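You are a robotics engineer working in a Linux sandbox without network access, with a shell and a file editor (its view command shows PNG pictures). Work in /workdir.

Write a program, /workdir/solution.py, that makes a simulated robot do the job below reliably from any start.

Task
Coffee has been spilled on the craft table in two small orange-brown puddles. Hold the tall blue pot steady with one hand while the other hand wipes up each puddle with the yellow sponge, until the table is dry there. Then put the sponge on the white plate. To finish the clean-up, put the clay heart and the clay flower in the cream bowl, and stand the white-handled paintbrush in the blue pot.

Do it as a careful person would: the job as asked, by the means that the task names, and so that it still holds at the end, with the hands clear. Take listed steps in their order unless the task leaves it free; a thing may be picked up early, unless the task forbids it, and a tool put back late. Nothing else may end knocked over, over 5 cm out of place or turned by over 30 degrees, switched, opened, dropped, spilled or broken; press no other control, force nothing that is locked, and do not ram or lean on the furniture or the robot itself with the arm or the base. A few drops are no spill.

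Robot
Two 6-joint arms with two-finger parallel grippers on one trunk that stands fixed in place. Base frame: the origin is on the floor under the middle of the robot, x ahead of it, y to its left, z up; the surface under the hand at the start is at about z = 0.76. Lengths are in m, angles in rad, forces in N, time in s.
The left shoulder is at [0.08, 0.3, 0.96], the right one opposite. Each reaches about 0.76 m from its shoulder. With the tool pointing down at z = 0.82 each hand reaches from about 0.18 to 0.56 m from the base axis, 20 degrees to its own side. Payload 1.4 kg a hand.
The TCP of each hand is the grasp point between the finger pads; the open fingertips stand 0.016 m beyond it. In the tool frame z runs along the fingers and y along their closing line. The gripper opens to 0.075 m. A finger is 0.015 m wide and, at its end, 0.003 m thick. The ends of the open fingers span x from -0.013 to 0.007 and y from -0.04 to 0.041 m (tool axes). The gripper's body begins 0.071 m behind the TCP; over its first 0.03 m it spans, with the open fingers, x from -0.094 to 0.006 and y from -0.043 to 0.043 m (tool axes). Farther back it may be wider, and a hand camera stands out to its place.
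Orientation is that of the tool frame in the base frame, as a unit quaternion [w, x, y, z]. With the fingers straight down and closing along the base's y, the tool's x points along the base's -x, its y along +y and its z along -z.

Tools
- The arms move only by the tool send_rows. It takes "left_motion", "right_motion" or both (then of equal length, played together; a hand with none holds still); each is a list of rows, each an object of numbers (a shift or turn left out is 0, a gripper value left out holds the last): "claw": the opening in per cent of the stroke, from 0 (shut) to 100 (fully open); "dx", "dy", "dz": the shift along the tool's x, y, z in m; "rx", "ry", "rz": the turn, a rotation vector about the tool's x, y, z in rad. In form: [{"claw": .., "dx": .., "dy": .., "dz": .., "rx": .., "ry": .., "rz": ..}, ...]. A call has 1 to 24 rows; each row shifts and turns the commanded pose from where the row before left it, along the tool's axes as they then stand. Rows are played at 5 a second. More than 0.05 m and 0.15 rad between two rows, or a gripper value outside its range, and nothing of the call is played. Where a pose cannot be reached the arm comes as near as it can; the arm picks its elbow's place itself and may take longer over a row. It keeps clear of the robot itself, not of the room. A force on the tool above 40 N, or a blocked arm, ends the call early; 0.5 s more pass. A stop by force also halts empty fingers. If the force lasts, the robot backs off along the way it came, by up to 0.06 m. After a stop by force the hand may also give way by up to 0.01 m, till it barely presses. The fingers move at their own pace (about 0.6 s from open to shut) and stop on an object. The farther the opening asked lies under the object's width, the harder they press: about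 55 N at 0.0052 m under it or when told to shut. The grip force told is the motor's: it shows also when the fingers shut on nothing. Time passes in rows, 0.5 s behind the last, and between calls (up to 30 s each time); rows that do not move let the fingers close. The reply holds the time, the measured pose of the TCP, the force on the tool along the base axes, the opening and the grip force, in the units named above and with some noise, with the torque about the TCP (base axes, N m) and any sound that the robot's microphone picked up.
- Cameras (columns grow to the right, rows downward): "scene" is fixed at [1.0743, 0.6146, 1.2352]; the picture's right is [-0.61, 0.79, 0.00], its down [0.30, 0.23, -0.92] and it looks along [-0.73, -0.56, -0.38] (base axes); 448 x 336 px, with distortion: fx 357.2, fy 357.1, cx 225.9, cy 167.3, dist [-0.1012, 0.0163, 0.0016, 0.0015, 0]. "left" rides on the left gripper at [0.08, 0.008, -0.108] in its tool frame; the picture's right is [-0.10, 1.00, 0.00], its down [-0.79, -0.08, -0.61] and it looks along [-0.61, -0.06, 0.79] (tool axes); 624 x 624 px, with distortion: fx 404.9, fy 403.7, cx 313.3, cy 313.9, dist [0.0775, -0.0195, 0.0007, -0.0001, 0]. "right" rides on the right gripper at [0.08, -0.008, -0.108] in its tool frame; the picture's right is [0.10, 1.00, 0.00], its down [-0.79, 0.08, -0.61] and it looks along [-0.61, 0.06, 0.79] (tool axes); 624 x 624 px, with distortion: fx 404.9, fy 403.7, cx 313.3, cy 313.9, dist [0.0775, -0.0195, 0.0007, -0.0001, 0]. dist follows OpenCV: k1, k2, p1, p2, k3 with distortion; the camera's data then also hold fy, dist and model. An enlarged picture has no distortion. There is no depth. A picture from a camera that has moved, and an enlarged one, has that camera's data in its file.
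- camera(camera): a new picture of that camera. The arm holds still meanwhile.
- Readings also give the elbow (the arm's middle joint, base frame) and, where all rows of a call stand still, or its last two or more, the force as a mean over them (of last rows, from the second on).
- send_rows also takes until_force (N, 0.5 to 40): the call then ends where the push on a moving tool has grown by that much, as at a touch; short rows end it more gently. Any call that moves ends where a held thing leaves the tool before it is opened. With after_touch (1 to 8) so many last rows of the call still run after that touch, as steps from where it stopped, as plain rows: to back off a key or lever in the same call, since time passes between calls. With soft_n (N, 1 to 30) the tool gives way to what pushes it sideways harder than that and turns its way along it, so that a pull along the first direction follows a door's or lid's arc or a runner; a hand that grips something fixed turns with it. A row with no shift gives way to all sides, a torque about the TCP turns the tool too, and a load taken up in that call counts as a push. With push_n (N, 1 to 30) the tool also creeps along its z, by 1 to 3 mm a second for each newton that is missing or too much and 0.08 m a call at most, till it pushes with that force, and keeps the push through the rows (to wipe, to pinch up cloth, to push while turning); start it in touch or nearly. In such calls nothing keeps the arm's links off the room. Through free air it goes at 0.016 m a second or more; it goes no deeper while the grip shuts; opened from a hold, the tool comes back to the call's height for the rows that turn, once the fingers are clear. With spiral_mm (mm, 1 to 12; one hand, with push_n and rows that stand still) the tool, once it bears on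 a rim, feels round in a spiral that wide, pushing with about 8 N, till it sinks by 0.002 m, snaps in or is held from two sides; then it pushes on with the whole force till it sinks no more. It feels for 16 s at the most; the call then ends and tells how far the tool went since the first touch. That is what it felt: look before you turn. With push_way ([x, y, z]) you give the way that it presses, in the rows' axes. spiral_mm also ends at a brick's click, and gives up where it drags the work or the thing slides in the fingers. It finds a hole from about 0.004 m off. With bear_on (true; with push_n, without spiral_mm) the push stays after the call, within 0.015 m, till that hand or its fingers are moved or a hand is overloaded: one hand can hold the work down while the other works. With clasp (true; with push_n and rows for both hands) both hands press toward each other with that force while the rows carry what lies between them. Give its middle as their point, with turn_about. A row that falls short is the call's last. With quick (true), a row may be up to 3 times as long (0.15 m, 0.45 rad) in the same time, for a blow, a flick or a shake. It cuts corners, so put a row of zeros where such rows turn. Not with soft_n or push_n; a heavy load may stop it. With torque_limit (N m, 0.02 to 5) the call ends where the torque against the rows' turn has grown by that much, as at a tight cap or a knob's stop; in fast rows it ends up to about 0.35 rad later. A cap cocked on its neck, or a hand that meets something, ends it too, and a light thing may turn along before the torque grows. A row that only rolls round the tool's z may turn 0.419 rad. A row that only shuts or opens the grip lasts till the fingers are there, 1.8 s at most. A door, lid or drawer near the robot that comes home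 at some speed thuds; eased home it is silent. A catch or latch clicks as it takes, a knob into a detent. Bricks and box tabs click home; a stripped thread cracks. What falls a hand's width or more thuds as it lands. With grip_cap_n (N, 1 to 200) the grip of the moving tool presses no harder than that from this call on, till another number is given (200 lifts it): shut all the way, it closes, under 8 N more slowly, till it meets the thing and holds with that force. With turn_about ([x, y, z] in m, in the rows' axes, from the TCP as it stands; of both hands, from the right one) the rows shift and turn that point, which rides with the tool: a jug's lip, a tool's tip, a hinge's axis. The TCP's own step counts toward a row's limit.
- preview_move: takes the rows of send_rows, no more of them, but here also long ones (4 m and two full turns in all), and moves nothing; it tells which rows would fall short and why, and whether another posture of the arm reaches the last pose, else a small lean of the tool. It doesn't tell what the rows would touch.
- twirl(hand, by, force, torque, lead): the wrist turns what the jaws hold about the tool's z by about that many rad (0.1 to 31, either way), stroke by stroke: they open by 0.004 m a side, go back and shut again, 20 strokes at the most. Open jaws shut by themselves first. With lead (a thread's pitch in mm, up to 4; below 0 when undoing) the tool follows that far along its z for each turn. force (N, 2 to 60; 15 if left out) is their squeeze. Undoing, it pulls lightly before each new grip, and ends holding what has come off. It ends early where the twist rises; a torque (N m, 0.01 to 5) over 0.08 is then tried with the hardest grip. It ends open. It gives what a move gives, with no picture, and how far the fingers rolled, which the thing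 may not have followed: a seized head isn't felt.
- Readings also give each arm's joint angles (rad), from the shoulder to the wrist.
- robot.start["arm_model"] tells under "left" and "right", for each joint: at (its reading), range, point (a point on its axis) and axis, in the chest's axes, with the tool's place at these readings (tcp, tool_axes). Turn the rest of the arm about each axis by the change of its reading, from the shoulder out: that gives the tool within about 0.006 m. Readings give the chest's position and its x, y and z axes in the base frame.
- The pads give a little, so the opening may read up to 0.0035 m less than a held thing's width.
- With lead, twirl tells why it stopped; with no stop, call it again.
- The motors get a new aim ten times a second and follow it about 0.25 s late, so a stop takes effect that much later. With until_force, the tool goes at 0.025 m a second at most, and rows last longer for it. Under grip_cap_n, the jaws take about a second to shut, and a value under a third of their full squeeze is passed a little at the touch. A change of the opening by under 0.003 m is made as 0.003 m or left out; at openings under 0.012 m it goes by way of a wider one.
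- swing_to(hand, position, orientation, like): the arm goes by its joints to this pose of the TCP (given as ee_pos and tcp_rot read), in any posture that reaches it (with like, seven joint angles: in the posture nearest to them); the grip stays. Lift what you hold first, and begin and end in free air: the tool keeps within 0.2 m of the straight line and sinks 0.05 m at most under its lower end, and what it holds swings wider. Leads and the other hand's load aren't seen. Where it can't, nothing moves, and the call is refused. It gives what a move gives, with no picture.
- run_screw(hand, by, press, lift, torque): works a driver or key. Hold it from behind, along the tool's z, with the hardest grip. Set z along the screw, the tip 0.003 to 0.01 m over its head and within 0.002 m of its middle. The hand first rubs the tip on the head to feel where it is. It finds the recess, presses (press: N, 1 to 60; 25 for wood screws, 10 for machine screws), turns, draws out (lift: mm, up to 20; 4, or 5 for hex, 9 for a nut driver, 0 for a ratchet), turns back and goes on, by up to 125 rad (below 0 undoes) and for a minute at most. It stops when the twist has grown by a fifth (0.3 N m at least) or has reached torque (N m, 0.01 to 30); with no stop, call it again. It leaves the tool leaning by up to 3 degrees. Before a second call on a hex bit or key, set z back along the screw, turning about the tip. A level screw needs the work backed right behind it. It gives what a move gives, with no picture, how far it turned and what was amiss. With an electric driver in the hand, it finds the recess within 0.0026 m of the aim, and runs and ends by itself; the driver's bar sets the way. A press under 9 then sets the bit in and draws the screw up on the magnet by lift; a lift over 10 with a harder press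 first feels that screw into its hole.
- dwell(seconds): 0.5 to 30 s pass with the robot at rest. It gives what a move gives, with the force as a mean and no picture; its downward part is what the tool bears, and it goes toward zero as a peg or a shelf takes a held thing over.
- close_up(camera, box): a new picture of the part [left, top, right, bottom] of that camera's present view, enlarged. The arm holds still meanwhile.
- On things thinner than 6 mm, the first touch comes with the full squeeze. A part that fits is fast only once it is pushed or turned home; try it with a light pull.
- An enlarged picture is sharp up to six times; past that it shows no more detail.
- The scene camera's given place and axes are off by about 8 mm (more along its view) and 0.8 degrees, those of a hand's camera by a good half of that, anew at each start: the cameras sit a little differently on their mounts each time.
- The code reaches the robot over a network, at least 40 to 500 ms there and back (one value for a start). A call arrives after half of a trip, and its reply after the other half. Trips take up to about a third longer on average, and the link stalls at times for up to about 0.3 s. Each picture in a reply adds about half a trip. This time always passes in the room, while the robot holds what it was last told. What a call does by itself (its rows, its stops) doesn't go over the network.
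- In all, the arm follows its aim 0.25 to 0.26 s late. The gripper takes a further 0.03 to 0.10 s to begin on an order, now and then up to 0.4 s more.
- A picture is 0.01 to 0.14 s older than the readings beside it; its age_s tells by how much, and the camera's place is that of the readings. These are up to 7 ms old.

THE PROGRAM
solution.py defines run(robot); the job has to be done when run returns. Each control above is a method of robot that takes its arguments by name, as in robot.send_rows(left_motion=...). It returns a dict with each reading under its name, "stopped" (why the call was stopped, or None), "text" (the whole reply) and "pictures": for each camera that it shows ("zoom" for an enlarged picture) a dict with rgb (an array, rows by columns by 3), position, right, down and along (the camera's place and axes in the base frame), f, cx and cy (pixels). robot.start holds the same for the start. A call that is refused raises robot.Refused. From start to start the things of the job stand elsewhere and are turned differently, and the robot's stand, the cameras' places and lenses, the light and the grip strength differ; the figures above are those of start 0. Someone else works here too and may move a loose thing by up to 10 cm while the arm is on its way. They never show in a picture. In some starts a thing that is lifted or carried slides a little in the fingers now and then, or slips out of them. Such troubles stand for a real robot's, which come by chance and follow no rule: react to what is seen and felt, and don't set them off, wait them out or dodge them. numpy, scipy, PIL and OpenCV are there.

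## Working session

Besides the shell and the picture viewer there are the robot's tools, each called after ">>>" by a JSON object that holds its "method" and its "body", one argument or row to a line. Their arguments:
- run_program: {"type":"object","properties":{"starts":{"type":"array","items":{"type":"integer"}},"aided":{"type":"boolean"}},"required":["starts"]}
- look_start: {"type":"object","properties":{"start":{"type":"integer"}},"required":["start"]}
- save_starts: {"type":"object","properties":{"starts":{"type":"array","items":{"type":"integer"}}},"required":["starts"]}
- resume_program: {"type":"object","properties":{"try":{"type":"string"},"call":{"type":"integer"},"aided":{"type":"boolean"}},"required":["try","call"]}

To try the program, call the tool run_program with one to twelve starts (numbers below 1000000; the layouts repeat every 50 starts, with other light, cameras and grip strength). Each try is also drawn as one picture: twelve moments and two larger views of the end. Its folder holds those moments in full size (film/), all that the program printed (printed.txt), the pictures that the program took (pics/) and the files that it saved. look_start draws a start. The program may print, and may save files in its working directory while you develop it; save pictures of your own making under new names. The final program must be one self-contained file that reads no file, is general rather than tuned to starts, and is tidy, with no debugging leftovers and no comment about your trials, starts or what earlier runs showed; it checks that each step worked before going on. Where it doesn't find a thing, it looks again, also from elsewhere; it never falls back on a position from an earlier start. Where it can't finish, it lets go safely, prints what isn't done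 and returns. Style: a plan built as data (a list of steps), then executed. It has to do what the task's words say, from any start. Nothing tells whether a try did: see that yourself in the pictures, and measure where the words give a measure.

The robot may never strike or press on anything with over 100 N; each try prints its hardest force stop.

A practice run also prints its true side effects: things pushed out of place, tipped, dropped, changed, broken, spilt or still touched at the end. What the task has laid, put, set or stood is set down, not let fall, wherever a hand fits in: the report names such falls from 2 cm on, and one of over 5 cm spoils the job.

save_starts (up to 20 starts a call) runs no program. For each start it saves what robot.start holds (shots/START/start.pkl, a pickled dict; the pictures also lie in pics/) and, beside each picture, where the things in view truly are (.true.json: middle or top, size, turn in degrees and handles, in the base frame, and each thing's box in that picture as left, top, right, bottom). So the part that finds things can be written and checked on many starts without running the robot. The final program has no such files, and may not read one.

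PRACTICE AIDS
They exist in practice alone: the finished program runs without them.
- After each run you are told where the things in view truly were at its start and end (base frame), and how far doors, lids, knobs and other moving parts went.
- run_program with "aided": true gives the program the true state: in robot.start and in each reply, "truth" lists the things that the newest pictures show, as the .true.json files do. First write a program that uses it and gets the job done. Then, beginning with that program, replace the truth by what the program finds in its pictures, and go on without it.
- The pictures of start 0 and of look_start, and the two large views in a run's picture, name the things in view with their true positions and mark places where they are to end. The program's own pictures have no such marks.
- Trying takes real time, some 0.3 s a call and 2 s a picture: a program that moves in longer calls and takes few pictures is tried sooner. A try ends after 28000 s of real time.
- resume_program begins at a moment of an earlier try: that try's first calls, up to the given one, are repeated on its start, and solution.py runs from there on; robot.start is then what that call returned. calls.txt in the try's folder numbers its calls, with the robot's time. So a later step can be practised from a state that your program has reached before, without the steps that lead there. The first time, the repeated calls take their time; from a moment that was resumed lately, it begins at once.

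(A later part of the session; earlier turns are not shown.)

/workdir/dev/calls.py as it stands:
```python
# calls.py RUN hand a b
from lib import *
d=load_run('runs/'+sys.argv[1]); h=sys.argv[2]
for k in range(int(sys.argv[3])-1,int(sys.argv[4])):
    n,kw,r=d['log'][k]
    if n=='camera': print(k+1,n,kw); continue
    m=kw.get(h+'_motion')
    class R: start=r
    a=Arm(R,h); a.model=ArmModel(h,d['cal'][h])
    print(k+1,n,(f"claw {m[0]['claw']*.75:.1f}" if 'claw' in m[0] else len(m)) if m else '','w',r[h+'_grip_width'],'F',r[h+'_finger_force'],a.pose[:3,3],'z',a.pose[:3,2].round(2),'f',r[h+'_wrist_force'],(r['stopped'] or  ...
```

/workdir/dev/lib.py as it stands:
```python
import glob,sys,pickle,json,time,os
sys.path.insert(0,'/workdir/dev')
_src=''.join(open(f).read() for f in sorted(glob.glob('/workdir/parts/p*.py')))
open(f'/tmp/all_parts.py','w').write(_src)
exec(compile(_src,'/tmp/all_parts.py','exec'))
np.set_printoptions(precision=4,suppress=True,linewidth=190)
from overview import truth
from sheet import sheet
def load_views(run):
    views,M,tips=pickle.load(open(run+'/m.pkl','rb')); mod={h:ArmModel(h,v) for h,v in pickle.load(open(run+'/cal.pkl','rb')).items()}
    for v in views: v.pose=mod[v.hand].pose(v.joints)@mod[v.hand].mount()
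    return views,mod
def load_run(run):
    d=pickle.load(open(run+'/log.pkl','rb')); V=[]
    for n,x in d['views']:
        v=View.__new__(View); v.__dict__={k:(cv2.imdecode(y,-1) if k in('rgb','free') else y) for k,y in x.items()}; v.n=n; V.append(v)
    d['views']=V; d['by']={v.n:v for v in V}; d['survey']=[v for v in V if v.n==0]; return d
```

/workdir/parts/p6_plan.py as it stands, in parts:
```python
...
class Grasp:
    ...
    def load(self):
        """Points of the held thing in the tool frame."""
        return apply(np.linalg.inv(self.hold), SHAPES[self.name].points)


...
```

>>> {"method": "run_program", "body": {
  "starts": [54,57,58,81,66,78,9,10,11,12,14,15],
  "aided": true
}}

```text
start 54: the program ran to its end; ended at 420 s after 211 calls; force stops 0; side effects: none; picture: runs/015_start54/film.png
truly, at the start (base frame, m): brush pot middle [0.472, -0.16, 0.808], turned 76.0 degrees; sponge middle [0.481, 0.134, 0.776]; side plate middle [0.465, 0.313, 0.77], turned -169.0 degrees; clay heart middle [0.64, -0.225, 0.766], turned 180.0 degrees; cereal bowl middle [0.487, -0.366, 0.794], turned 86.0 degrees; clay flower middle [0.631, -0.13, 0.777], turned 180.0 degrees; flat paintbrush middle [0.563, -0.124, 0.764], turned 88.0 degrees; brush pot top [0.472, -0.16, 0.764], turned 76.0 degrees; fine paintbrush middle [0.48, -0.733, 0.764], turned -89.0 degrees
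truly, at the end (base frame, m): brush pot middle [0.473, -0.159, 0.808], turned 73.0 degrees; sponge middle [0.464, 0.314, 0.782]; side plate middle [0.465, 0.313, 0.77], turned -169.0 degrees; clay heart middle [0.49, -0.365, 0.774], turned -106.0 degrees; cereal bowl middle [0.49, -0.366, 0.794], turned 87.0 degrees; clay flower middle [0.491, -0.368, 0.798], turned 169.0 degrees; flat paintbrush middle [0.468, -0.179, 0.844], turned -106.0 degrees; brush pot top [0.473, -0.159, 0.764], turned 73.0 degrees; right table drawer middle [0.579, -0.34, 0.653], slid to 0.0 (shut 0.0, open 0.33)
truly, parts that move: left table drawer slides from 0 (shut) to 330 (open) mm: 0 at the start, 0 to 0 on the way, 0 at the end; right table drawer slides from 0 (shut) to 330 (open) mm: 0 at the start, 0 to 0 on the way, 0 at the end; silver bottle flip lid turns from 0 (shut) to 150 (open) degrees: -0 at the start, -0 to -0 on the way, -0 at the end; raw sienna bottle flip lid turns from 0 (shut) to 150 (open) degrees: 0 at the start, 0 to 0 on the way, 0 at the end; snow white bottle flip lid turns from 0 (shut) to 150 (open) degrees: -0 at the start, -0 to -0 on the way, -0 at the end
All done.
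cpu 47 MB 375

start 57: the program ran to its end; ended at 473 s after 214 calls; force stops 0; side effects: none; picture: runs/015_start57/film.png
truly, at the start (base frame, m): brush pot middle [0.426, -0.12, 0.808], turned -148.0 degrees; sponge middle [0.498, 0.14, 0.776]; side plate middle [0.582, 0.338, 0.77], turned 84.0 degrees; clay heart middle [0.604, -0.283, 0.766], turned -175.0 degrees; cereal bowl middle [0.521, -0.453, 0.794], turned -16.0 degrees; clay flower middle [0.629, -0.037, 0.777], turned 52.0 degrees; flat paintbrush middle [0.532, -0.142, 0.764], turned 107.0 degrees; brush pot top [0.426, -0.12, 0.764], turned -148.0 degrees
truly, at the end (base frame, m): brush pot middle [0.428, -0.12, 0.808], turned -152.0 degrees; sponge middle [0.578, 0.338, 0.782]; side plate middle [0.582, 0.338, 0.77], turned 84.0 degrees; cereal bowl middle [0.521, -0.453, 0.794], turned -17.0 degrees; clay flower middle [0.523, -0.458, 0.798], turned 12.0 degrees; flat paintbrush middle [0.454, 0.06, 0.764], turned 90.0 degrees; brush pot top [0.428, -0.12, 0.764], turned -152.0 degrees; right table drawer middle [0.579, -0.34, 0.653], slid to 0.0 (shut 0.0, open 0.33)
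truly, parts that move: left table drawer slides from 0 (shut) to 330 (open) mm: 0 at the start, 0 to 0 on the way, 0 at the end; right table drawer slides from 0 (shut) to 330 (open) mm: 0 at the start, 0 to 0 on the way, 0 at the end; silver bottle flip lid turns from 0 (shut) to 150 (open) degrees: -0 at the start, -0 to -0 on the way, -0 at the end; raw sienna bottle flip lid turns from 0 (shut) to 150 (open) degrees: 0 at the start, 0 to 0 on the way, 0 at the end
stand the paintbrush in the pot: the left hand fell short
stand the paintbrush in the pot: the left hand fell short
stand the paintbrush in the pot: the left hand fell short
stand the paintbrush in the pot: the left hand fell short
stand the paintbrush in the pot: the left hand fell short
stand the paintbrush in the pot: the left hand fell short
stand the paintbrush in the pot: the left hand fell short
stand the paintbrush in the pot: the left hand fell short
Not done: stand the paintbrush in the pot
cpu 47 MB 393

start 58: the program ran to its end; ended at 406 s after 198 calls; force stops 0; side effects: none; picture: runs/015_start58/film.png
truly, at the start (base frame, m): brush pot middle [0.52, -0.106, 0.808], turned -37.0 degrees; sponge middle [0.548, 0.14, 0.776]; side plate middle [0.581, 0.423, 0.77], turned -53.0 degrees; clay heart middle [0.683, -0.211, 0.766], turned -38.0 degrees; cereal bowl middle [0.561, -0.377, 0.794], turned 166.0 degrees; clay flower middle [0.665, -0.065, 0.777], turned -114.0 degrees; flat paintbrush middle [0.472, -0.222, 0.764], turned 27.0 degrees; brush pot top [0.52, -0.106, 0.764], turned -37.0 degrees
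truly, at the end (base frame, m): brush pot middle [0.454, -0.071, 0.808], turned -43.0 degrees; sponge middle [0.583, 0.424, 0.782]; side plate middle [0.581, 0.423, 0.77], turned -53.0 degrees; cereal bowl middle [0.562, -0.377, 0.794], turned 166.0 degrees; clay flower middle [0.564, -0.378, 0.798], turned 177.0 degrees; flat paintbrush middle [0.446, -0.052, 0.845], turned 102.0 degrees; brush pot top [0.454, -0.071, 0.764], turned -43.0 degrees
truly, parts that move: left table drawer slides from 0 (shut) to 330 (open) mm: 0 at the start, 0 to 0 on the way, 0 at the end; right table drawer slides from 0 (shut) to 330 (open) mm: 0 at the start, 0 to 0 on the way, 0 at the end; silver bottle flip lid turns from 0 (shut) to 150 (open) degrees: -0 at the start, -0 to -0 on the way, -0 at the end; raw sienna bottle flip lid turns from 0 (shut) to 150 (open) degrees: 0 at the start, 0 to 0 on the way, 0 at the end; stone taupe bottle flip lid turns from 0 (shut) to 150 (open) degrees: -0 at the start, -0 to -0 on the way, -0 at the end; snow white bottle flip lid turns from 0 (shut) to 150 (open) degrees: -0 at the start, -0 to -0 on the way, -0 at the end
hold the pot steady: the pot is not seen where it was
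All done.
cpu 46 MB 396

start 81: the program ran to its end; ended at 463 s after 209 calls; force stops 0; side effects: none; picture: runs/015_start81/film.png
truly, at the start (base frame, m): brush pot middle [0.518, -0.048, 0.808], turned -81.0 degrees; sponge middle [0.544, 0.201, 0.776]; side plate middle [0.514, 0.471, 0.77], turned -42.0 degrees; clay heart middle [0.69, -0.175, 0.766], turned 180.0 degrees; cereal bowl middle [0.512, -0.366, 0.794], turned -127.0 degrees; clay flower middle [0.641, -0.057, 0.777], turned 175.0 degrees; flat paintbrush middle [0.546, -0.156, 0.764], turned -171.0 degrees; brush pot top [0.518, -0.048, 0.764], turned -81.0 degrees
truly, at the end (base frame, m): brush pot middle [0.52, -0.043, 0.808], turned -84.0 degrees; sponge middle [0.51, 0.474, 0.782]; side plate middle [0.514, 0.471, 0.77], turned -42.0 degrees; clay heart middle [0.524, -0.368, 0.774], turned 106.0 degrees; cereal bowl middle [0.515, -0.366, 0.794], turned -130.0 degrees; clay flower middle [0.516, -0.362, 0.798], turned 166.0 degrees; flat paintbrush middle [0.517, -0.023, 0.845], turned 97.0 degrees; brush pot top [0.52, -0.043, 0.764], turned -84.0 degrees
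truly, parts that move: left table drawer slides from 0 (shut) to 330 (open) mm: 0 at the start, 0 to 0 on the way, 0 at the end; right table drawer slides from 0 (shut) to 330 (open) mm: 0 at the start, 0 to 0 on the way, 0 at the end; silver bottle flip lid turns from 0 (shut) to 150 (open) degrees: -0 at the start, -0 to -0 on the way, -0 at the end; raw sienna bottle flip lid turns from 0 (shut) to 150 (open) degrees: 0 at the start, 0 to 0 on the way, 0 at the end
put the clay heart in the bowl: the fingers did not get round the heart
All done.
cpu 46 MB 379

start 66: the program ran to its end; ended at 493 s after 209 calls; force stops 0; side effects: none; picture: runs/015_start66/film.png
truly, at the start (base frame, m): brush pot middle [0.586, -0.099, 0.808], turned 167.0 degrees; sponge middle [0.545, 0.156, 0.776]; side plate middle [0.614, 0.373, 0.77], turned 64.0 degrees; clay heart middle [0.63, -0.274, 0.766], turned -139.0 degrees; cereal bowl middle [0.63, -0.413, 0.794], turned -78.0 degrees; clay flower middle [0.681, -0.13, 0.777], turned 180.0 degrees; flat paintbrush middle [0.446, -0.202, 0.764], turned -87.0 degrees; brush pot top [0.586, -0.099, 0.764], turned 167.0 degrees
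truly, at the end (base frame, m): brush pot middle [0.569, -0.077, 0.808], turned 164.0 degrees; sponge middle [0.612, 0.374, 0.782]; side plate middle [0.614, 0.373, 0.77], turned 64.0 degrees; cereal bowl middle [0.631, -0.414, 0.794], turned -78.0 degrees; clay flower middle [0.634, -0.418, 0.798], turned 118.0 degrees; flat paintbrush middle [0.59, -0.082, 0.845], turned -6.0 degrees; brush pot top [0.569, -0.077, 0.764], turned 164.0 degrees
truly, parts that move: left table drawer slides from 0 (shut) to 330 (open) mm: 0 at the start, 0 to 0 on the way, 0 at the end; right table drawer slides from 0 (shut) to 330 (open) mm: 0 at the start, 0 to 0 on the way, 0 at the end; raw sienna bottle flip lid turns from 0 (shut) to 150 (open) degrees: 0 at the start, 0 to 0 on the way, 0 at the end; silver bottle flip lid turns from 0 (shut) to 150 (open) degrees: -0 at the start, -0 to -0 on the way, -0 at the end
All done.
cpu 51 MB 374

start 78: the program ran to its end; ended at 542 s after 230 calls; force stops 0; side effects: none; picture: runs/015_start78/film.png
truly, at the start (base frame, m): brush pot middle [0.534, -0.178, 0.808], turned 159.0 degrees; sponge middle [0.513, 0.094, 0.776]; side plate middle [0.547, 0.363, 0.77], turned 114.0 degrees; clay heart middle [0.596, -0.322, 0.766], turned -152.0 degrees; cereal bowl middle [0.571, -0.454, 0.794], turned 174.0 degrees; clay flower middle [0.631, -0.18, 0.777], turned 180.0 degrees; flat paintbrush middle [0.404, -0.286, 0.764], turned 70.0 degrees; brush pot top [0.534, -0.178, 0.764], turned 159.0 degrees
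truly, at the end (base frame, m): brush pot middle [0.511, -0.173, 0.808], turned 155.0 degrees; sponge middle [0.547, 0.365, 0.782]; side plate middle [0.547, 0.363, 0.77], turned 114.0 degrees; cereal bowl middle [0.571, -0.454, 0.794], turned 174.0 degrees; clay flower middle [0.573, -0.451, 0.798], turned 134.0 degrees; flat paintbrush middle [0.524, -0.156, 0.844], turned 54.0 degrees; brush pot top [0.511, -0.173, 0.764], turned 155.0 degrees; right table drawer middle [0.579, -0.39, 0.653], slid to 0.0 (shut 0.0, open 0.33)
truly, parts that move: left table drawer slides from 0 (shut) to 330 (open) mm: 0 at the start, 0 to 0 on the way, 0 at the end; right table drawer slides from 0 (shut) to 330 (open) mm: 0 at the start, 0 to 0 on the way, 0 at the end; silver bottle flip lid turns from 0 (shut) to 150 (open) degrees: -0 at the start, -0 to -0 on the way, -0 at the end; raw sienna bottle flip lid turns from 0 (shut) to 150 (open) degrees: 0 at the start, 0 to 0 on the way, 0 at the end
put the clay heart in the bowl: stopped in row 10 (right hand): the held thing left the tool; the commanded pose is now the measured one
put the clay flower in the bowl: the flower is not seen where it was
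All done.
cpu 58 MB 402

start 9: the program ran to its end; ended at 709 s after 366 calls; force stops 0; side effects: none; picture: runs/015_start9/film.png
truly, at the start (base frame, m): brush pot middle [0.523, -0.221, 0.808], turned 170.0 degrees; sponge middle [0.498, 0.14, 0.776]; side plate middle [0.58, 0.352, 0.77], turned 170.0 degrees; clay heart middle [0.627, -0.273, 0.766], turned 140.0 degrees; cereal bowl middle [0.525, -0.424, 0.794], turned -4.0 degrees; clay flower middle [0.616, -0.074, 0.777], turned 82.0 degrees; flat paintbrush middle [0.403, -0.25, 0.764], turned -91.0 degrees; brush pot top [0.523, -0.221, 0.764], turned 170.0 degrees; fine paintbrush middle [0.48, -0.733, 0.764], turned -89.0 degrees
truly, at the end (base frame, m): brush pot middle [0.523, -0.22, 0.808], turned 169.0 degrees; sponge middle [0.573, 0.353, 0.782]; side plate middle [0.58, 0.352, 0.77], turned 170.0 degrees; clay heart middle [0.627, -0.272, 0.766], turned 140.0 degrees; cereal bowl middle [0.597, -0.351, 0.794], turned 2.0 degrees; clay flower middle [0.597, -0.352, 0.793], turned 53.0 degrees; flat paintbrush middle [0.534, -0.203, 0.845], turned 57.0 degrees; brush pot top [0.523, -0.22, 0.764], turned 169.0 degrees; right table drawer middle [0.579, -0.34, 0.653], slid to 0.0 (shut 0.0, open 0.33)
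truly, parts that move: left table drawer slides from 0 (shut) to 330 (open) mm: 0 at the start, 0 to 0 on the way, 0 at the end; right table drawer slides from 0 (shut) to 330 (open) mm: 0 at the start, 0 to 0 on the way, 0 at the end; silver bottle flip lid turns from 0 (shut) to 150 (open) degrees: -0 at the start, -0 to -0 on the way, -0 at the end; raw sienna bottle flip lid turns from 0 (shut) to 150 (open) degrees: 0 at the start, 0 to 0 on the way, 0 at the end
put the clay heart in the bowl: the heart is not seen where it was
put the clay heart in the bowl: the heart is not seen where it was
put the clay heart in the bowl: the heart is not seen where it was
put the clay heart in the bowl: the fingers did not get round the heart
put the clay heart in the bowl: the fingers did not get round the heart
put the clay heart in the bowl: the heart is nowhere to be seen
put the clay flower in the bowl: the bowl is not seen where it was
put the clay flower in the bowl: the flower is not seen in its place
put the clay flower in the bowl: the flower is nowhere to be seen
Not done: put the clay heart in the bowl; put the clay flower in the bowl
cpu 96 MB 475

start 10: the program ran to its end; ended at 422 s after 191 calls; force stops 0; side effects: none; picture: runs/015_start10/film.png
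truly, at the start (base frame, m): brush pot middle [0.481, -0.109, 0.808], turned -20.0 degrees; sponge middle [0.486, 0.131, 0.776]; side plate middle [0.546, 0.418, 0.77], turned 158.0 degrees; clay heart middle [0.642, -0.196, 0.766], turned 163.0 degrees; cereal bowl middle [0.479, -0.376, 0.794], turned -24.0 degrees; clay flower middle [0.617, -0.08, 0.777], turned 131.0 degrees; flat paintbrush middle [0.397, -0.152, 0.764], turned -83.0 degrees; brush pot top [0.481, -0.109, 0.764], turned -20.0 degrees
truly, at the end (base frame, m): brush pot middle [0.478, -0.11, 0.808], turned -16.0 degrees; sponge middle [0.545, 0.419, 0.782]; side plate middle [0.546, 0.418, 0.77], turned 158.0 degrees; clay heart middle [0.481, -0.372, 0.774], turned -179.0 degrees; cereal bowl middle [0.479, -0.376, 0.794], turned -24.0 degrees; clay flower middle [0.48, -0.38, 0.798], turned 58.0 degrees; flat paintbrush middle [0.498, -0.117, 0.845], turned -13.0 degrees; brush pot top [0.478, -0.11, 0.764], turned -16.0 degrees; right table drawer middle [0.579, -0.34, 0.653], slid to 0.0 (shut 0.0, open 0.33); left table drawer middle [0.58, 0.38, 0.653], slid to 0.0 (shut 0.0, open 0.33)
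truly, parts that move: left table drawer slides from 0 (shut) to 330 (open) mm: 0 at the start, 0 to 0 on the way, 0 at the end; right table drawer slides from 0 (shut) to 330 (open) mm: 0 at the start, 0 to 0 on the way, 0 at the end; silver bottle flip lid turns from 0 (shut) to 150 (open) degrees: -0 at the start, -0 to -0 on the way, -0 at the end; raw sienna bottle flip lid turns from 0 (shut) to 150 (open) degrees: 0 at the start, 0 to 0 on the way, 0 at the end
All done.
cpu 45 MB 397

start 11: the program ran to its end; ended at 396 s after 187 calls; force stops 0; side effects: none; picture: runs/015_start11/film.png
truly, at the start (base frame, m): brush pot middle [0.378, -0.087, 0.808], turned 12.0 degrees; sponge middle [0.448, 0.14, 0.776]; side plate middle [0.431, 0.319, 0.77], turned -62.0 degrees; clay heart middle [0.54, -0.198, 0.766], turned 167.0 degrees; cereal bowl middle [0.472, -0.425, 0.794], turned -176.0 degrees; clay flower middle [0.563, -0.077, 0.777], turned 140.0 degrees; flat paintbrush middle [0.351, -0.231, 0.764], turned -115.0 degrees; brush pot top [0.378, -0.087, 0.764], turned 12.0 degrees
truly, at the end (base frame, m): brush pot middle [0.378, -0.087, 0.808], turned 13.0 degrees; sponge middle [0.434, 0.32, 0.782]; side plate middle [0.431, 0.319, 0.77], turned -62.0 degrees; clay heart middle [0.472, -0.423, 0.774], turned -107.0 degrees; cereal bowl middle [0.472, -0.425, 0.794], turned -176.0 degrees; clay flower middle [0.474, -0.426, 0.798], turned 57.0 degrees; flat paintbrush middle [0.387, -0.106, 0.845], turned -64.0 degrees; brush pot top [0.378, -0.087, 0.764], turned 13.0 degrees; right table drawer middle [0.529, -0.34, 0.653], slid to 0.0 (shut 0.0, open 0.33); red paint dish middle [0.55, -0.63, 0.773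], turned 180.0 degrees; fine paintbrush middle [0.43, -0.733, 0.764], turned -89.0 degrees
truly, parts that move: left table drawer slides from 0 (shut) to 330 (open) mm: 0 at the start, 0 to 0 on the way, 0 at the end; right table drawer slides from 0 (shut) to 330 (open) mm: 0 at the start, 0 to 0 on the way, 0 at the end; silver bottle flip lid turns from 0 (shut) to 150 (open) degrees: -0 at the start, -0 to -0 on the way, -0 at the end; raw sienna bottle flip lid turns from 0 (shut) to 150 (open) degrees: 0 at the start, 0 to 0 on the way, 0 at the end; snow white bottle flip lid turns from 0 (shut) to 150 (open) degrees: -0 at the start, -0 to -0 on the way, -0 at the end
All done.
cpu 52 MB 374

start 12: the program ran to its end; ended at 466 s after 192 calls; force stops 0; side effects: none; picture: runs/015_start12/film.png
truly, at the start (base frame, m): brush pot middle [0.39, -0.074, 0.808], turned 163.0 degrees; sponge middle [0.517, 0.143, 0.776]; side plate middle [0.459, 0.366, 0.77], turned -153.0 degrees; clay heart middle [0.628, -0.19, 0.766], turned 91.0 degrees; cereal bowl middle [0.437, -0.386, 0.794], turned 41.0 degrees; clay flower middle [0.61, -0.09, 0.777], turned -106.0 degrees; flat paintbrush middle [0.485, -0.239, 0.764], turned 16.0 degrees; brush pot top [0.39, -0.074, 0.764], turned 163.0 degrees; fine paintbrush middle [0.48, -0.733, 0.764], turned -89.0 degrees
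truly, at the end (base frame, m): brush pot middle [0.392, -0.075, 0.808], turned 160.0 degrees; sponge middle [0.457, 0.366, 0.782]; side plate middle [0.459, 0.366, 0.77], turned -153.0 degrees; clay heart middle [0.445, -0.39, 0.774], turned 47.0 degrees; cereal bowl middle [0.437, -0.386, 0.794], turned 41.0 degrees; clay flower middle [0.439, -0.39, 0.798], turned -120.0 degrees; flat paintbrush middle [0.412, -0.082, 0.845], turned -13.0 degrees; brush pot top [0.392, -0.075, 0.764], turned 160.0 degrees; right table drawer middle [0.579, -0.34, 0.653], slid to 0.0 (shut 0.0, open 0.33)
truly, parts that move: left table drawer slides from 0 (shut) to 330 (open) mm: 0 at the start, 0 to 0 on the way, 0 at the end; right table drawer slides from 0 (shut) to 330 (open) mm: 0 at the start, 0 to 0 on the way, 0 at the end; raw sienna bottle flip lid turns from 0 (shut) to 150 (open) degrees: 0 at the start, 0 to 0 on the way, 0 at the end; silver bottle flip lid turns from 0 (shut) to 150 (open) degrees: -0 at the start, -0 to -0 on the way, -0 at the end; stone taupe bottle flip lid turns from 0 (shut) to 150 (open) degrees: -0 at the start, -0 to -0 on the way, -0 at the end; snow white bottle flip lid turns from 0 (shut) to 150 (open) degrees: -0 at the start, -0 to -0 on the way, -0 at the end
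All done.
cpu 46 MB 393

start 14: the program ran to its end; ended at 487 s after 216 calls; force stops 0; side effects: none; picture: runs/015_start14/film.png
truly, at the start (base frame, m): brush pot middle [0.401, -0.111, 0.808], turned -155.0 degrees; sponge middle [0.433, 0.151, 0.776]; side plate middle [0.538, 0.349, 0.77], turned -8.0 degrees; clay heart middle [0.569, -0.166, 0.766], turned 104.0 degrees; cereal bowl middle [0.557, -0.359, 0.794], turned 176.0 degrees; clay flower middle [0.552, -0.064, 0.777], turned 176.0 degrees; flat paintbrush middle [0.323, -0.246, 0.764], turned -85.0 degrees; brush pot top [0.401, -0.111, 0.764], turned -155.0 degrees; fine paintbrush middle [0.43, -0.733, 0.764], turned -89.0 degrees; red paint dish middle [0.55, -0.63, 0.773], turned 180.0 degrees; wide paintbrush middle [0.47, -0.733, 0.764], turned -89.0 degrees
truly, at the end (base frame, m): brush pot middle [0.402, -0.112, 0.808], turned -157.0 degrees; sponge middle [0.536, 0.349, 0.782]; side plate middle [0.538, 0.349, 0.77], turned -8.0 degrees; clay heart middle [0.559, -0.362, 0.774], turned 47.0 degrees; cereal bowl middle [0.557, -0.359, 0.794], turned 176.0 degrees; clay flower middle [0.559, -0.361, 0.798], turned 163.0 degrees; flat paintbrush middle [0.423, -0.116, 0.845], turned -12.0 degrees; brush pot top [0.402, -0.112, 0.764], turned -157.0 degrees; right table drawer middle [0.529, -0.34, 0.653], slid to 0.0 (shut 0.0, open 0.33); red paint dish middle [0.55, -0.63, 0.773], turned 180.0 degrees; fine paintbrush middle [0.43, -0.733, 0.764], turned -89.0 degrees
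truly, parts that move: left table drawer slides from 0 (shut) to 330 (open) mm: 0 at the start, 0 to 0 on the way, 0 at the end; right table drawer slides from 0 (shut) to 330 (open) mm: 0 at the start, 0 to 0 on the way, 0 at the end; silver bottle flip lid turns from 0 (shut) to 150 (open) degrees: -0 at the start, -0 to -0 on the way, -0 at the end; raw sienna bottle flip lid turns from 0 (shut) to 150 (open) degrees: 0 at the start, 0 to 0 on the way, 0 at the end; ivory bottle flip lid turns from 0 (shut) to 150 (open) degrees: -0 at the start, -0 to -0 on the way, -0 at the end
put the clay flower in the bowl: the flower is not seen where it was
stand the paintbrush in the pot: the fingers did not get round the brush
stand the paintbrush in the pot: the fingers did not get round the brush
All done.
cpu 53 MB 373

start 15: the program ran to its end; ended at 376 s after 185 calls; force stops 0; side effects: none; picture: runs/015_start15/film.png
truly, at the start (base frame, m): brush pot middle [0.477, -0.147, 0.808], turned -130.0 degrees; sponge middle [0.548, 0.09, 0.776]; side plate middle [0.481, 0.259, 0.77], turned -4.0 degrees; clay heart middle [0.69, -0.275, 0.766], turned 180.0 degrees; cereal bowl middle [0.455, -0.416, 0.794], turned -88.0 degrees; clay flower middle [0.647, -0.117, 0.777], turned -3.0 degrees; flat paintbrush middle [0.476, -0.244, 0.764], turned 15.0 degrees; brush pot top [0.477, -0.147, 0.764], turned -130.0 degrees
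truly, at the end (base frame, m): brush pot middle [0.477, -0.146, 0.808], turned -130.0 degrees; sponge middle [0.483, 0.258, 0.782]; side plate middle [0.481, 0.259, 0.77], turned -4.0 degrees; clay heart middle [0.458, -0.417, 0.774], turned -123.0 degrees; cereal bowl middle [0.456, -0.417, 0.794], turned -87.0 degrees; clay flower middle [0.457, -0.411, 0.798], turned -57.0 degrees; flat paintbrush middle [0.492, -0.131, 0.845], turned 57.0 degrees; brush pot top [0.477, -0.146, 0.764], turned -130.0 degrees
truly, parts that move: left table drawer slides from 0 (shut) to 330 (open) mm: 0 at the start, 0 to 0 on the way, 0 at the end; right table drawer slides from 0 (shut) to 330 (open) mm: 0 at the start, 0 to 0 on the way, 0 at the end; silver bottle flip lid turns from 0 (shut) to 150 (open) degrees: -0 at the start, -0 to -0 on the way, -0 at the end; raw sienna bottle flip lid turns from 0 (shut) to 150 (open) degrees: 0 at the start, 0 to 0 on the way, 0 at the end
All done.
cpu 45 MB 412
```

```bash
cd /workdir; sed -n '/STEP stand/,$p' runs/015_start57/trace.txt | cut -c1-160 | head -40; python3 - <<'E'
import pickle
log=pickle.load(open('runs/015_start57/log.pkl','rb'))['log']
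for k,(n,kw,r) in enumerate(log):
    if 'out of reach' in r['text']:
        print(k+1,len(kw.get('left_motion',[])),r['text'][:420].replace('\n',' | '),r['left_joint angles']); 
        if k>200: break
E
```

```text
[156] STEP stand the paintbrush in the pot
[157] grasp brush left w7 tilt45 c0.5 [ 0.057 -0.   ]
[161]    see brush(0.532,-0.144,106) s0.98 v1.00
[164]    see brush(0.532,-0.143,107) s1.30 v0.46
[169]    held w5.9 F47.5
[170]    inhand brush [ 5. -3.  2.] tilt 1 0 w 0.0059 at [ 0.521 -0.115  0.82 ]
[171]    inhand brush [-1. -2. -1.] tilt 82 80 w 0.0059 at [ 0.474 -0.135  0.992]
[172]    inhand brush [-4.  2. -3.] tilt 96 94 w 0.0059 at [ 0.424 -0.117  0.976]
[174]    see pot(0.430,-0.117,0) s1.07 v0.97
stand the paintbrush in the pot: the left hand fell short
stand the paintbrush in the pot: the left hand fell short
[182]    see pot(0.431,-0.117,0) s1.07 v0.97
stand the paintbrush in the pot: the left hand fell short
stand the paintbrush in the pot: the left hand fell short
[190]    see pot(0.431,-0.117,0) s1.08 v0.96
stand the paintbrush in the pot: the left hand fell short
stand the paintbrush in the pot: the left hand fell short
[198]    see pot(0.430,-0.117,0) s1.07 v0.98
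stand the paintbrush in the pot: the left hand fell short
stand the paintbrush in the pot: the left hand fell short
[201] STEP put down what is held
[204]    inhand brush [-0. -1.  2.] tilt 47 46 w 0.0059 at [0.448 0.002 0.943]
[206]    inhand brush [ 4. -1.  1.] tilt 2 1 w 0.0059 at [0.458 0.059 0.818]
[209]      slide miss [ 0.9 -2.1  2.9]
[210]      slide miss [ 0.7 -1.9  7.1]
[213] STEP take the hands clear
Not done: stand the paintbrush in the pot
175 24 time: 390.6 | left_ee_pos: [0.4009, -0.1201, 1.0221] | left_tcp_rot: [0.046, 0.902, 0.061, 0.424] | left_wrist_force: [3.2, -10.4, 1.0] | left_ft_torque: [0.07, -0.04, 0.06] | left_grip_width: 0.0059 | left_finger_force: 47.7 | left_joint angles: [1.157, 0.62, 0.0, 1.251, 0.78, 2.337, -2.051] | left_elbow: [0.1299, 0.1408, 1.175] | left hand out of reach, approached as far as the arm can: row 3 (row 3: joint 6 at its end (1 is at the  [1.157, 0.62, 0.0, 1.251, 0.78, 2.337, -2.051]
177 24 time: 392.8 | left_ee_pos: [0.4005, -0.1199, 1.0221] | left_tcp_rot: [0.046, 0.902, 0.06, 0.424] | left_wrist_force: [0.7, -6.3, 0.9] | left_ft_torque: [0.06, -0.01, 0.0] | left_grip_width: 0.0059 | left_finger_force: 47.2 | left_joint angles: [1.159, 0.62, 0.0, 1.253, 0.782, 2.337, -2.049] | left_elbow: [0.1289, 0.1409, 1.175] | left hand out of reach, approached as far as the arm can: row 1 (row 1: joint 6 at its end (1 is at the sh [1.159, 0.62, 0.0, 1.253, 0.782, 2.337, -2.049]
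183 24 time: 406.3 | left_ee_pos: [0.3989, -0.1176, 1.0262] | left_tcp_rot: [0.047, 0.901, 0.062, 0.426] | left_wrist_force: [0.1, -0.7, -0.3] | left_ft_torque: [-0.02, -0.03, 0.01] | left_grip_width: 0.0059 | left_finger_force: 47.1 | left_joint angles: [1.159, 0.604, 0.0, 1.264, 0.782, 2.342, -2.047] | left_elbow: [0.128, 0.144, 1.1769] | left hand out of reach, approached as far as the arm can: row 3 (row 3: joint 6 at its end (1 is at th [1.159, 0.604, 0.0, 1.264, 0.782, 2.342, -2.047]
185 24 time: 408.5 | left_ee_pos: [0.3985, -0.1178, 1.0263] | left_tcp_rot: [0.048, 0.901, 0.062, 0.426] | left_wrist_force: [0.1, -3.9, 0.6] | left_ft_torque: [-0.01, -0.01, -0.05] | left_grip_width: 0.0059 | left_finger_force: 47.7 | left_joint angles: [1.161, 0.604, 0.0, 1.264, 0.782, 2.34, -2.047] | left_elbow: [0.128, 0.144, 1.1769] | left hand out of reach, approached as far as the arm can: row 1 (row 1: joint 6 at its end (1 is at the [1.161, 0.604, 0.0, 1.264, 0.782, 2.34, -2.047]
191 24 time: 422.0 | left_ee_pos: [0.3992, -0.1176, 1.0268] | left_tcp_rot: [0.05, 0.901, 0.06, 0.426] | left_wrist_force: [1.5, -5.8, 1.1] | left_ft_torque: [-0.01, 0.0, 0.05] | left_grip_width: 0.0059 | left_finger_force: 47.5 | left_joint angles: [1.159, 0.599, 0.0, 1.269, 0.775, 2.337, -2.053] | left_elbow: [0.1279, 0.1451, 1.178] | left hand out of reach, approached as far as the arm can: row 3 (row 3: joint 6 at its end (1 is at the sh [1.159, 0.599, 0.0, 1.269, 0.775, 2.337, -2.053]
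193 24 time: 424.2 | left_ee_pos: [0.3983, -0.1175, 1.0258] | left_tcp_rot: [0.049, 0.902, 0.06, 0.425] | left_wrist_force: [1.8, -5.7, 0.6] | left_ft_torque: [0.08, -0.05, 0.0] | left_grip_width: 0.0059 | left_finger_force: 47.2 | left_joint angles: [1.161, 0.599, 0.0, 1.271, 0.775, 2.337, -2.053] | left_elbow: [0.127, 0.1448, 1.1781] | left hand out of reach, approached as far as the arm can: row 1 (row 1: joint 6 at its end (1 is at the s [1.161, 0.599, 0.0, 1.271, 0.775, 2.337, -2.053]
199 24 time: 437.6 | left_ee_pos: [0.3998, -0.1183, 1.0246] | left_tcp_rot: [0.045, 0.901, 0.062, 0.426] | left_wrist_force: [0.4, -4.0, -0.3] | left_ft_torque: [0.03, -0.02, 0.05] | left_grip_width: 0.0059 | left_finger_force: 47.6 | left_joint angles: [1.159, 0.614, 0.0, 1.251, 0.789, 2.344, -2.046] | left_elbow: [0.129, 0.142, 1.176] | left hand out of reach, approached as far as the arm can: row 3 (row 3: joint 6 at its end (1 is at the  [1.159, 0.614, 0.0, 1.251, 0.789, 2.344, -2.046]
201 24 time: 439.9 | left_ee_pos: [0.3991, -0.1179, 1.0258] | left_tcp_rot: [0.048, 0.901, 0.063, 0.426] | left_wrist_force: [0.6, -3.3, 1.0] | left_ft_torque: [0.11, -0.02, 0.05] | left_grip_width: 0.0059 | left_finger_force: 47.8 | left_joint angles: [1.159, 0.606, 0.0, 1.26, 0.784, 2.339, -2.047] | left_elbow: [0.128, 0.1439, 1.177] | left hand out of reach, approached as far as the arm can: row 1 (row 1: joint 6 at its end (1 is at the s [1.159, 0.606, 0.0, 1.26, 0.784, 2.339, -2.047]
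```

```bash
cd /workdir && sed -n '/STEP put the clay heart/,/STEP stand/p' runs/015_start9/trace.txt | cut -c1-130 | head -120
```

```text
[101] STEP put the clay heart in the bowl
[102] grasp heart right w50 tilt25 c1.2 [-0.004  0.007]
[103]    TRUTH moved bowl [ 0.525 -0.424  0.794] [ 0.581 -0.355  0.794] -10.0 0
[105]    see heart(0.613,-0.273,140) s0.18 v1.00
[105]    see heart(0.663,-0.231,171) s0.52 v0.98
put the clay heart in the bowl: the heart is not seen where it was
[107]    see heart(0.518,-0.329,-61) s0.58 v0.91
[109]    see heart(0.624,-0.272,140) s0.75 v1.00
[110] grasp heart right w50 tilt25 c1.2 [-0.004  0.007]
[112]    see heart(0.624,-0.272,141) s0.21 v1.00
[112]    see heart(0.678,-0.236,73) s0.58 v0.96
put the clay heart in the bowl: the heart is not seen where it was
[114]    see heart(0.516,-0.323,29) s0.54 v0.97
[116]    see heart(0.689,-0.289,-136) s0.58 v0.93
[118]    see heart(0.704,-0.335,99) s0.50 v0.97
[120]    see heart(0.912,-0.283,141) s0.46 v1.00
[122]    see heart(0.717,-0.198,138) s0.52 v0.94
[124]    see heart(0.517,-0.328,-66) s0.59 v0.92
[126]    see heart(0.723,-0.390,-163) s0.54 v0.99
[128]    see heart(0.687,-0.311,-137) s0.55 v0.95
[130]    see heart(0.624,-0.268,143) s0.87 v1.00
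[131] grasp heart right w50 tilt25 c1.2 [-0.002  0.008]
[133]    see heart(0.620,-0.267,127) s0.34 v1.00
[133]    see heart(0.718,-0.260,143) s0.50 v1.00
[137]    see heart(0.626,-0.269,144) s0.20 v1.00
[137]    see heart(0.729,-0.237,-76) s0.51 v0.97
put the clay heart in the bowl: the heart is not seen where it was
[140]    see heart(0.522,-0.327,-60) s0.54 v0.96
[142]    see heart(0.687,-0.286,-143) s0.60 v0.93
[144]    see heart(0.899,-0.291,12) s0.49 v1.00
[146]    see heart(0.913,-0.291,134) s0.46 v0.98
[148]    see heart(0.717,-0.198,138) s0.54 v0.92
[150]    see heart(0.520,-0.329,-63) s0.60 v0.93
[153]    see heart(0.541,-0.324,172) s0.58 v0.87
[155]    see heart(0.724,-0.471,-137) s0.61 v0.97
[157]    see heart(0.840,-0.476,133) s0.57 v1.00
[159]    see heart(0.624,-0.269,143) s0.76 v1.00
[160] grasp heart right w50 tilt25 c1.2 [-0.002  0.008]
[162]    see heart(0.624,-0.271,141) s0.27 v1.00
[162]    see heart(0.677,-0.235,74) s0.58 v0.96
[167]    see heart(0.626,-0.270,140) s0.20 v1.00
[167]    see heart(0.660,-0.148,-134) s0.59 v0.91
[168]    TRUTH moved bowl [ 0.589 -0.349  0.794] [ 0.603 -0.338  0.806] -14.0 26
[169]    TRUTH moved bowl [ 0.603 -0.338  0.806] [ 0.614 -0.342  0.808] -11.0 36
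put the clay heart in the bowl: the fingers did not get round the heart
[172]    TRUTH moved bowl [ 0.615 -0.342  0.808] [ 0.589 -0.351  0.794] -7.0 0
[174]    see heart(0.690,-0.051,-15) s0.52 v0.96
[176]    see heart(0.686,-0.287,-144) s0.58 v0.94
[178]    see heart(0.900,-0.292,13) s0.47 v1.00
[180]    see heart(0.912,-0.282,141) s0.45 v1.00
[182]    see heart(0.717,-0.198,139) s0.55 v0.92
[184]    see heart(0.525,-0.329,-63) s0.62 v0.90
[186]    see heart(0.723,-0.472,-137) s0.66 v0.90
[188]    see heart(0.725,-0.468,-138) s0.58 v0.99
[190]    see heart(0.727,-0.472,-139) s0.57 v1.00
[192]    see heart(0.624,-0.270,39) s0.71 v1.00
[193] grasp heart right w53 tilt25 c1.3 [0.004 0.003]
[195]    see heart(0.625,-0.263,55) s0.33 v1.00
[195]    see heart(0.676,-0.239,82) s0.48 v1.00
[200]    see heart(0.618,-0.262,58) s0.22 v1.00
[200]    see heart(0.740,-0.224,163) s0.40 v1.00
[201]    TRUTH moved bowl [ 0.596 -0.345  0.797] [ 0.607 -0.337  0.805] -8.0 23
[202]    TRUTH moved bowl [ 0.607 -0.337  0.805] [ 0.622 -0.34   0.808] -1.0 37
put the clay heart in the bowl: the fingers did not get round the heart
[205]    TRUTH moved bowl [ 0.622 -0.34   0.808] [ 0.597 -0.35   0.794] 1.0 0
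[207]    see heart(0.710,-0.312,-128) s0.56 v0.95
[209]    see heart(0.927,-0.286,139) s0.45 v1.00
[211]    see heart(0.709,-0.311,-129) s0.53 v0.96
[213]    see heart(0.913,-0.295,139) s0.48 v0.97
[215]    see heart(0.717,-0.198,139) s0.51 v0.96
[217]    see heart(0.690,-0.272,127) s0.60 v0.89
[219]    see heart(0.901,-0.344,104) s0.42 v1.00
[221]    see heart(0.703,-0.390,-148) s0.53 v0.93
[223]    see heart(0.686,-0.186,161) s0.63 v0.79
[225]    see heart(0.682,-0.236,-40) s0.50 v0.98
[227]    see heart(0.420,-0.183,-40) s0.32 v1.00
[229]    see heart(0.720,-0.640,-48) s0.55 v1.00
[232]    see heart(0.679,0.191,-41) s0.57 v0.95
[234]    see heart(0.858,0.419,-35) s0.54 v0.95
[236]    see heart(0.726,0.430,-78) s0.60 v0.87
[238]    see heart(0.933,0.429,-39) s0.50 v1.00
[240]    see heart(0.368,0.649,-40) s0.26 v1.00
put the clay heart in the bowl: the heart is nowhere to be seen
[240] STEP put down what is held
[240] STEP put the clay flower in the bowl
[243] grasp flower right w51 tilt25 c1.1 [-0.011  0.026]
[246]    see flower(0.612,-0.073,84) s0.60 v1.00
[249]    see flower(0.613,-0.076,83) s0.53 v0.98
[252]    held w53.0 F40.3
[253]    inhand flower [-2. -3.  3.] tilt 1 1 w 0.053 at [ 0.59  -0.083  0.832]
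[254]    inhand flower [-0.  0.  1.] tilt 13 12 w 0.053 at [ 0.553 -0.343  0.902]
[256]    see bowl(0.528,-0.434,0) s0.07 v0.59
[256]    see bowl(0.556,-0.496,0) s0.56 v0.60
put the clay flower in the bowl: the bowl is not seen where it was
[259]    see bowl(0.676,-0.555,0) s0.52 v0.96
[260]    inhand flower [ 2.  1. -6.] tilt 58 57 w 0.053 at [ 0.518 -0.497  1.182]
[261]    see bowl(0.744,-0.541,0) s0.50 v1.00
[262]    inhand flower [ 3.  0. -0.] tilt 2 3 w 0.053 at [ 0.414 -0.448  1.021]
[263]    see bowl(0.677,-0.554,0) s0.52 v0.95
[264]    inhand flower [ 2.  2. -6.] tilt 58 57 w 0.053 at [ 0.519 -0.496  1.182]
[265]    see bowl(0.727,-0.541,0) s0.47 v1.00
[266]    inhand flower [ 2. -0. -1.] tilt 3 3 w 0.053 at [ 0.512 -0.453  1.025]
[267]    see bowl(0.598,-0.351,0) s0.77 v0.99
[268]    inhand flower [-0. -5. -1.] tilt 9 9 w 0.053 at [ 0.594 -0.357  0.879]
[269]    see bowl(0.599,-0.349,0) s0.81 v0.58
[271]    see bowl(0.600,-0.349,0) s0.62 v0.52
[273]    see bowl(0.600,-0.348,0) s0.56 v0.52
[274]      slide miss [-0.9  0.9  2.6]
[275]      slide miss [-0.5  0.7  6.1]
[277]      slide miss [-2.   1.1 -2.9]
[278]      slide miss [-2.5  0.5 -2.9]
[279]      slide miss [-1.   0.7 -0.4]
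[280]    TRUTH moved flower [ 0.599 -0.355  0.801] [ 0.597 -0.352  0.793] 53.0 4
[283]    see flower(0.600,-0.353,56) s0.47 v1.00
[285]    see flower(0.601,-0.351,56) s0.42 v1.00
[287]    see flower(0.600,-0.351,56) s0.47 v1.00
[289]    see flower(0.609,-0.352,-1) s0.42 v1.00
put the clay flower in the bowl: the flower is not seen in its place
[291]    see flower(0.602,-0.352,56) s0.43 v1.00
[293]    see flower(0.599,-0.355,57) s0.45 v1.00
```

```bash
cd /workdir && sed -n '/STEP put the clay heart/,/held/p' runs/015_start81/trace.txt | cut -c1-130;  sed -n '/STEP put the clay flower/,$p' runs/015_start14/trace.txt | cut -c1-130 | grep -v "slide miss"; python3 dev/calls.py 015_start14 right 163 198 | grep -v camera | cut -c1-140
```

```text
[109] STEP put the clay heart in the bowl
[110] grasp heart right w54 tilt40 c1.9 [ 0.013 -0.002]
[114]    see heart(0.685,-0.179,-179) s0.88 v1.00
[117]    see heart(0.683,-0.179,-179) s0.79 v1.00
[120]    TRUTH moved heart [ 0.69  -0.175  0.766] [ 0.701 -0.178  0.767] 133.0 3
put the clay heart in the bowl: the fingers did not get round the heart
[124]    see heart(0.696,-0.182,132) s0.92 v1.00
[126] grasp heart right w50 tilt45 c1.4 [-0.001  0.009]
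[129]    see heart(0.693,-0.180,133) s0.81 v1.00
[132]    see heart(0.693,-0.183,131) s0.70 v1.00
[134]    held w48.6 F27.9
[118] STEP put the clay flower in the bowl
[119] grasp flower right w52 tilt25 c1.2 [ 0.026 -0.015]
[121]    TRUTH moved flower [ 0.552 -0.064  0.777] [0.528 0.021 0.777] 177.0 0
[123]    see flower(0.541,-0.069,175) s0.03 v1.00
[123]    see flower(0.527,0.017,177) s0.75 v0.99
put the clay flower in the bowl: the flower is not seen where it was
[125]    see flower(0.526,0.017,178) s0.82 v1.00
[127] grasp flower right w53 tilt30 c1.3 [ 0.027 -0.014]
[130]    see flower(0.528,0.016,178) s0.73 v1.00
[133]    see flower(0.528,0.015,177) s0.51 v0.96
[138]    held w53.3 F41.4
[139]    inhand flower [3. 3. 2.] tilt 2 1 w 0.0533 at [0.5   0.027 0.83 ]
[142]    see bowl(0.555,-0.365,0) s0.86 v0.60
[144]    see bowl(0.555,-0.364,0) s0.72 v0.57
[146]    see bowl(0.555,-0.363,0) s0.73 v0.54
[155]    see flower(0.556,-0.365,164) s0.57 v1.00
[155] STEP stand the paintbrush in the pot
[156] grasp brush right w7 tilt0 c0.1 [0.033 0.   ]
[159]    see brush(0.323,-0.252,-85) s1.09 v0.81
[162]    see brush(0.323,-0.254,-86) s1.12 v0.75
stand the paintbrush in the pot: the fingers did not get round the brush
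[169]    see brush(0.320,-0.251,-86) s0.95 v1.00
[170] grasp brush right w7 tilt0 c0.1 [0.033 0.   ]
[172]    see brush(0.323,-0.252,-85) s1.09 v0.80
[175]    see brush(0.323,-0.254,-86) s1.12 v0.75
stand the paintbrush in the pot: the fingers did not get round the brush
[182]    see brush(0.320,-0.251,-85) s0.95 v1.00
[183] grasp brush right w7 tilt0 c0.1 [0.033 0.   ]
[185]    see brush(0.323,-0.252,-86) s1.09 v0.81
[188]    see brush(0.323,-0.254,-86) s1.11 v0.75
[193]    held w6.2 F47.7
[194]    inhand brush [5. 2. 7.] tilt 0 1 w 0.0062 at [ 0.319 -0.235  0.811]
[196]    inhand brush [11.  1. -1.] tilt 83 82 w 0.0062 at [ 0.407 -0.112  1.03 ]
[200]    see pot(0.400,-0.115,0) s1.03 v0.89
[202]    see pot(0.400,-0.115,0) s1.06 v0.73
[204]    see pot(0.400,-0.115,0) s1.09 v0.60
[206]    inhand brush [ 8. -2. -2.] tilt 82 84 w 0.0062 at [ 0.409 -0.117  0.856]
[208]    TRUTH moved brush [ 0.409 -0.117  0.857] [ 0.423 -0.116  0.845] -12.0 71
[213]    brush score 0.71
[213] STEP take the hands clear
All done.
163 send_rows 4 w 0.0335 F 0.4 [ 0.3249 -0.2859  0.7816] z [-0.  0. -1.] f [-0.2, -0.6, 9.3]  []
164 send_rows 1 w 0.0335 F 0.2 [ 0.3248 -0.2851  0.7813] z [-0.  0. -1.] f [-2.4, -1.6, 14.4]  []
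165 send_rows 1 w 0.0335 F 0.2 [ 0.3247 -0.285   0.7813] z [-0.  0. -1.] f [-1.5, -2.1, 14.5]  []
166 send_rows 1 w 0.0335 F 0.3 [ 0.3247 -0.2851  0.7812] z [-0.01  0.   -1.  ] f [0.4, -0.9, 14.5]  []
167 send_rows 8 w 0.0332 F 0.1 [ 0.3217 -0.2729  0.8302] z [-0.01  0.   -1.  ] f [0.8, -1.9, -2.9]  []
168 send_rows 12 w 0.0332 F 0.1 [ 0.311  -0.2312  1.0047] z [-0.01  0.   -1.  ] f [-2.8, -1.3, -3.9]  []
170 send_rows 13 w 0.0332 F 0.0 [ 0.3011 -0.3598  0.981 ] z [ 0.08 -0.02 -1.  ] f [1.5, -0.5, 0.8]  []
171 send_rows 16 w 0.0332 F 0.0 [ 0.3243 -0.2735  0.8372] z [ 0.01  0.   -1.  ] f [0.2, -1.2, 1.5]  []
173 send_rows 3 w 0.0332 F 0.1 [ 0.3281 -0.2847  0.8043] z [ 0.01  0.   -1.  ] f [1.1, 1.2, 1.3]  []
174 send_rows 1 w 0.0332 F 0.1 [ 0.3251 -0.2852  0.8   ] z [-0.  0. -1.] f [-0.9, 0.6, 0.2]  []
176 send_rows 4 w 0.0335 F 0.3 [ 0.3261 -0.2853  0.7817] z [ 0.  0. -1.] f [-1.1, 0.4, 7.1]  []
177 send_rows 1 w 0.0335 F 0.8 [ 0.3261 -0.2849  0.7813] z [ 0. -0. -1.] f [-3.9, 0.0, 12.1]  []
178 send_rows 1 w 0.0335 F 0.6 [ 0.326  -0.2849  0.7811] z [ 0.    0.01 -1.  ] f [-0.4, -0.8, 14.1]  []
179 send_rows 1 w 0.0332 F 0.0 [ 0.3259 -0.2854  0.7812] z [ 0.  0. -1.] f [-0.3, -0.5, 15.9]  []
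180 send_rows 8 w 0.0332 F 0.1 [ 0.3223 -0.2727  0.8301] z [-0.01  0.   -1.  ] f [0.3, -0.6, -1.9]  []
181 send_rows 12 w 0.0332 F 0.0 [ 0.3111 -0.2321  1.0032] z [-0.02  0.   -1.  ] f [0.6, -0.3, -2.0]  []
183 send_rows 13 w 0.0332 F 0.0 [ 0.3009 -0.3595  0.9808] z [ 0.08 -0.02 -1.  ] f [3.0, -0.3, 0.8]  []
184 send_rows 16 w 0.0332 F 0.1 [ 0.3236 -0.2727  0.8373] z [ 0.01  0.   -1.  ] f [1.5, -0.8, 1.4]  []
186 send_rows 3 w 0.0332 F 0.0 [ 0.3285 -0.2841  0.8055] z [ 0.01  0.   -1.  ] f [-0.7, 1.3, 1.6]  []
187 send_rows 1 w 0.0332 F 0.1 [ 0.3253 -0.2847  0.8011] z [-0. -0. -1.] f [-0.7, 1.1, 1.8]  []
189 send_rows 4 w 0.0335 F 0.2 [ 0.3247 -0.2855  0.7815] z [-0. -0. -1.] f [-1.2, 0.2, 9.1]  []
190 send_rows 1 w 0.0335 F 0.4 [ 0.3242 -0.2853  0.7812] z [-0.    0.01 -1.  ] f [-3.2, -0.5, 13.8]  []
191 send_rows 1 w 0.0335 F 0.3 [ 0.3242 -0.2855  0.7811] z [-0.    0.01 -1.  ] f [-2.1, 0.4, 14.7]  []
192 send_rows 1 w 0.0335 F 0.3 [ 0.3242 -0.2851  0.781 ] z [-0.    0.01 -1.  ] f [-1.3, -2.3, 14.4]  []
193 send_rows claw 0.0 w 0.0062 F 47.7 [ 0.3203 -0.2853  0.7809] z [-0.02  0.   -1.  ] f [-2.0, -3.0, 14.1]  []
194 send_rows 8 w 0.0062 F 47.3 [ 0.3206 -0.2732  0.8299] z [-0.01  0.   -1.  ] f [1.2, -1.7, -3.4]  []
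195 send_rows 24 w 0.0062 F 47.0 [ 0.3683 -0.2496  0.9462] z [ 0.44 -0.26 -0.86] f [0.9, 0.1, 0.6]  []
196 send_rows 24 w 0.0062 F 47.9 [ 0.4022 -0.1096  1.0755] z [ 0.95 -0.26 -0.14] f [1.9, 2.5, 0.8]  []
197 send_rows 9 w 0.0062 F 47.1 [ 0.4014 -0.109   1.0109] z [ 0.96 -0.26 -0.13] f [-1.2, 1.3, 2.5]  []
198 send_rows  w 0.0062 F 47.0 [ 0.4015 -0.1095  1.0105] z [ 0.96 -0.26 -0.13] f [0.8, 0.8, 1.8]  []
```

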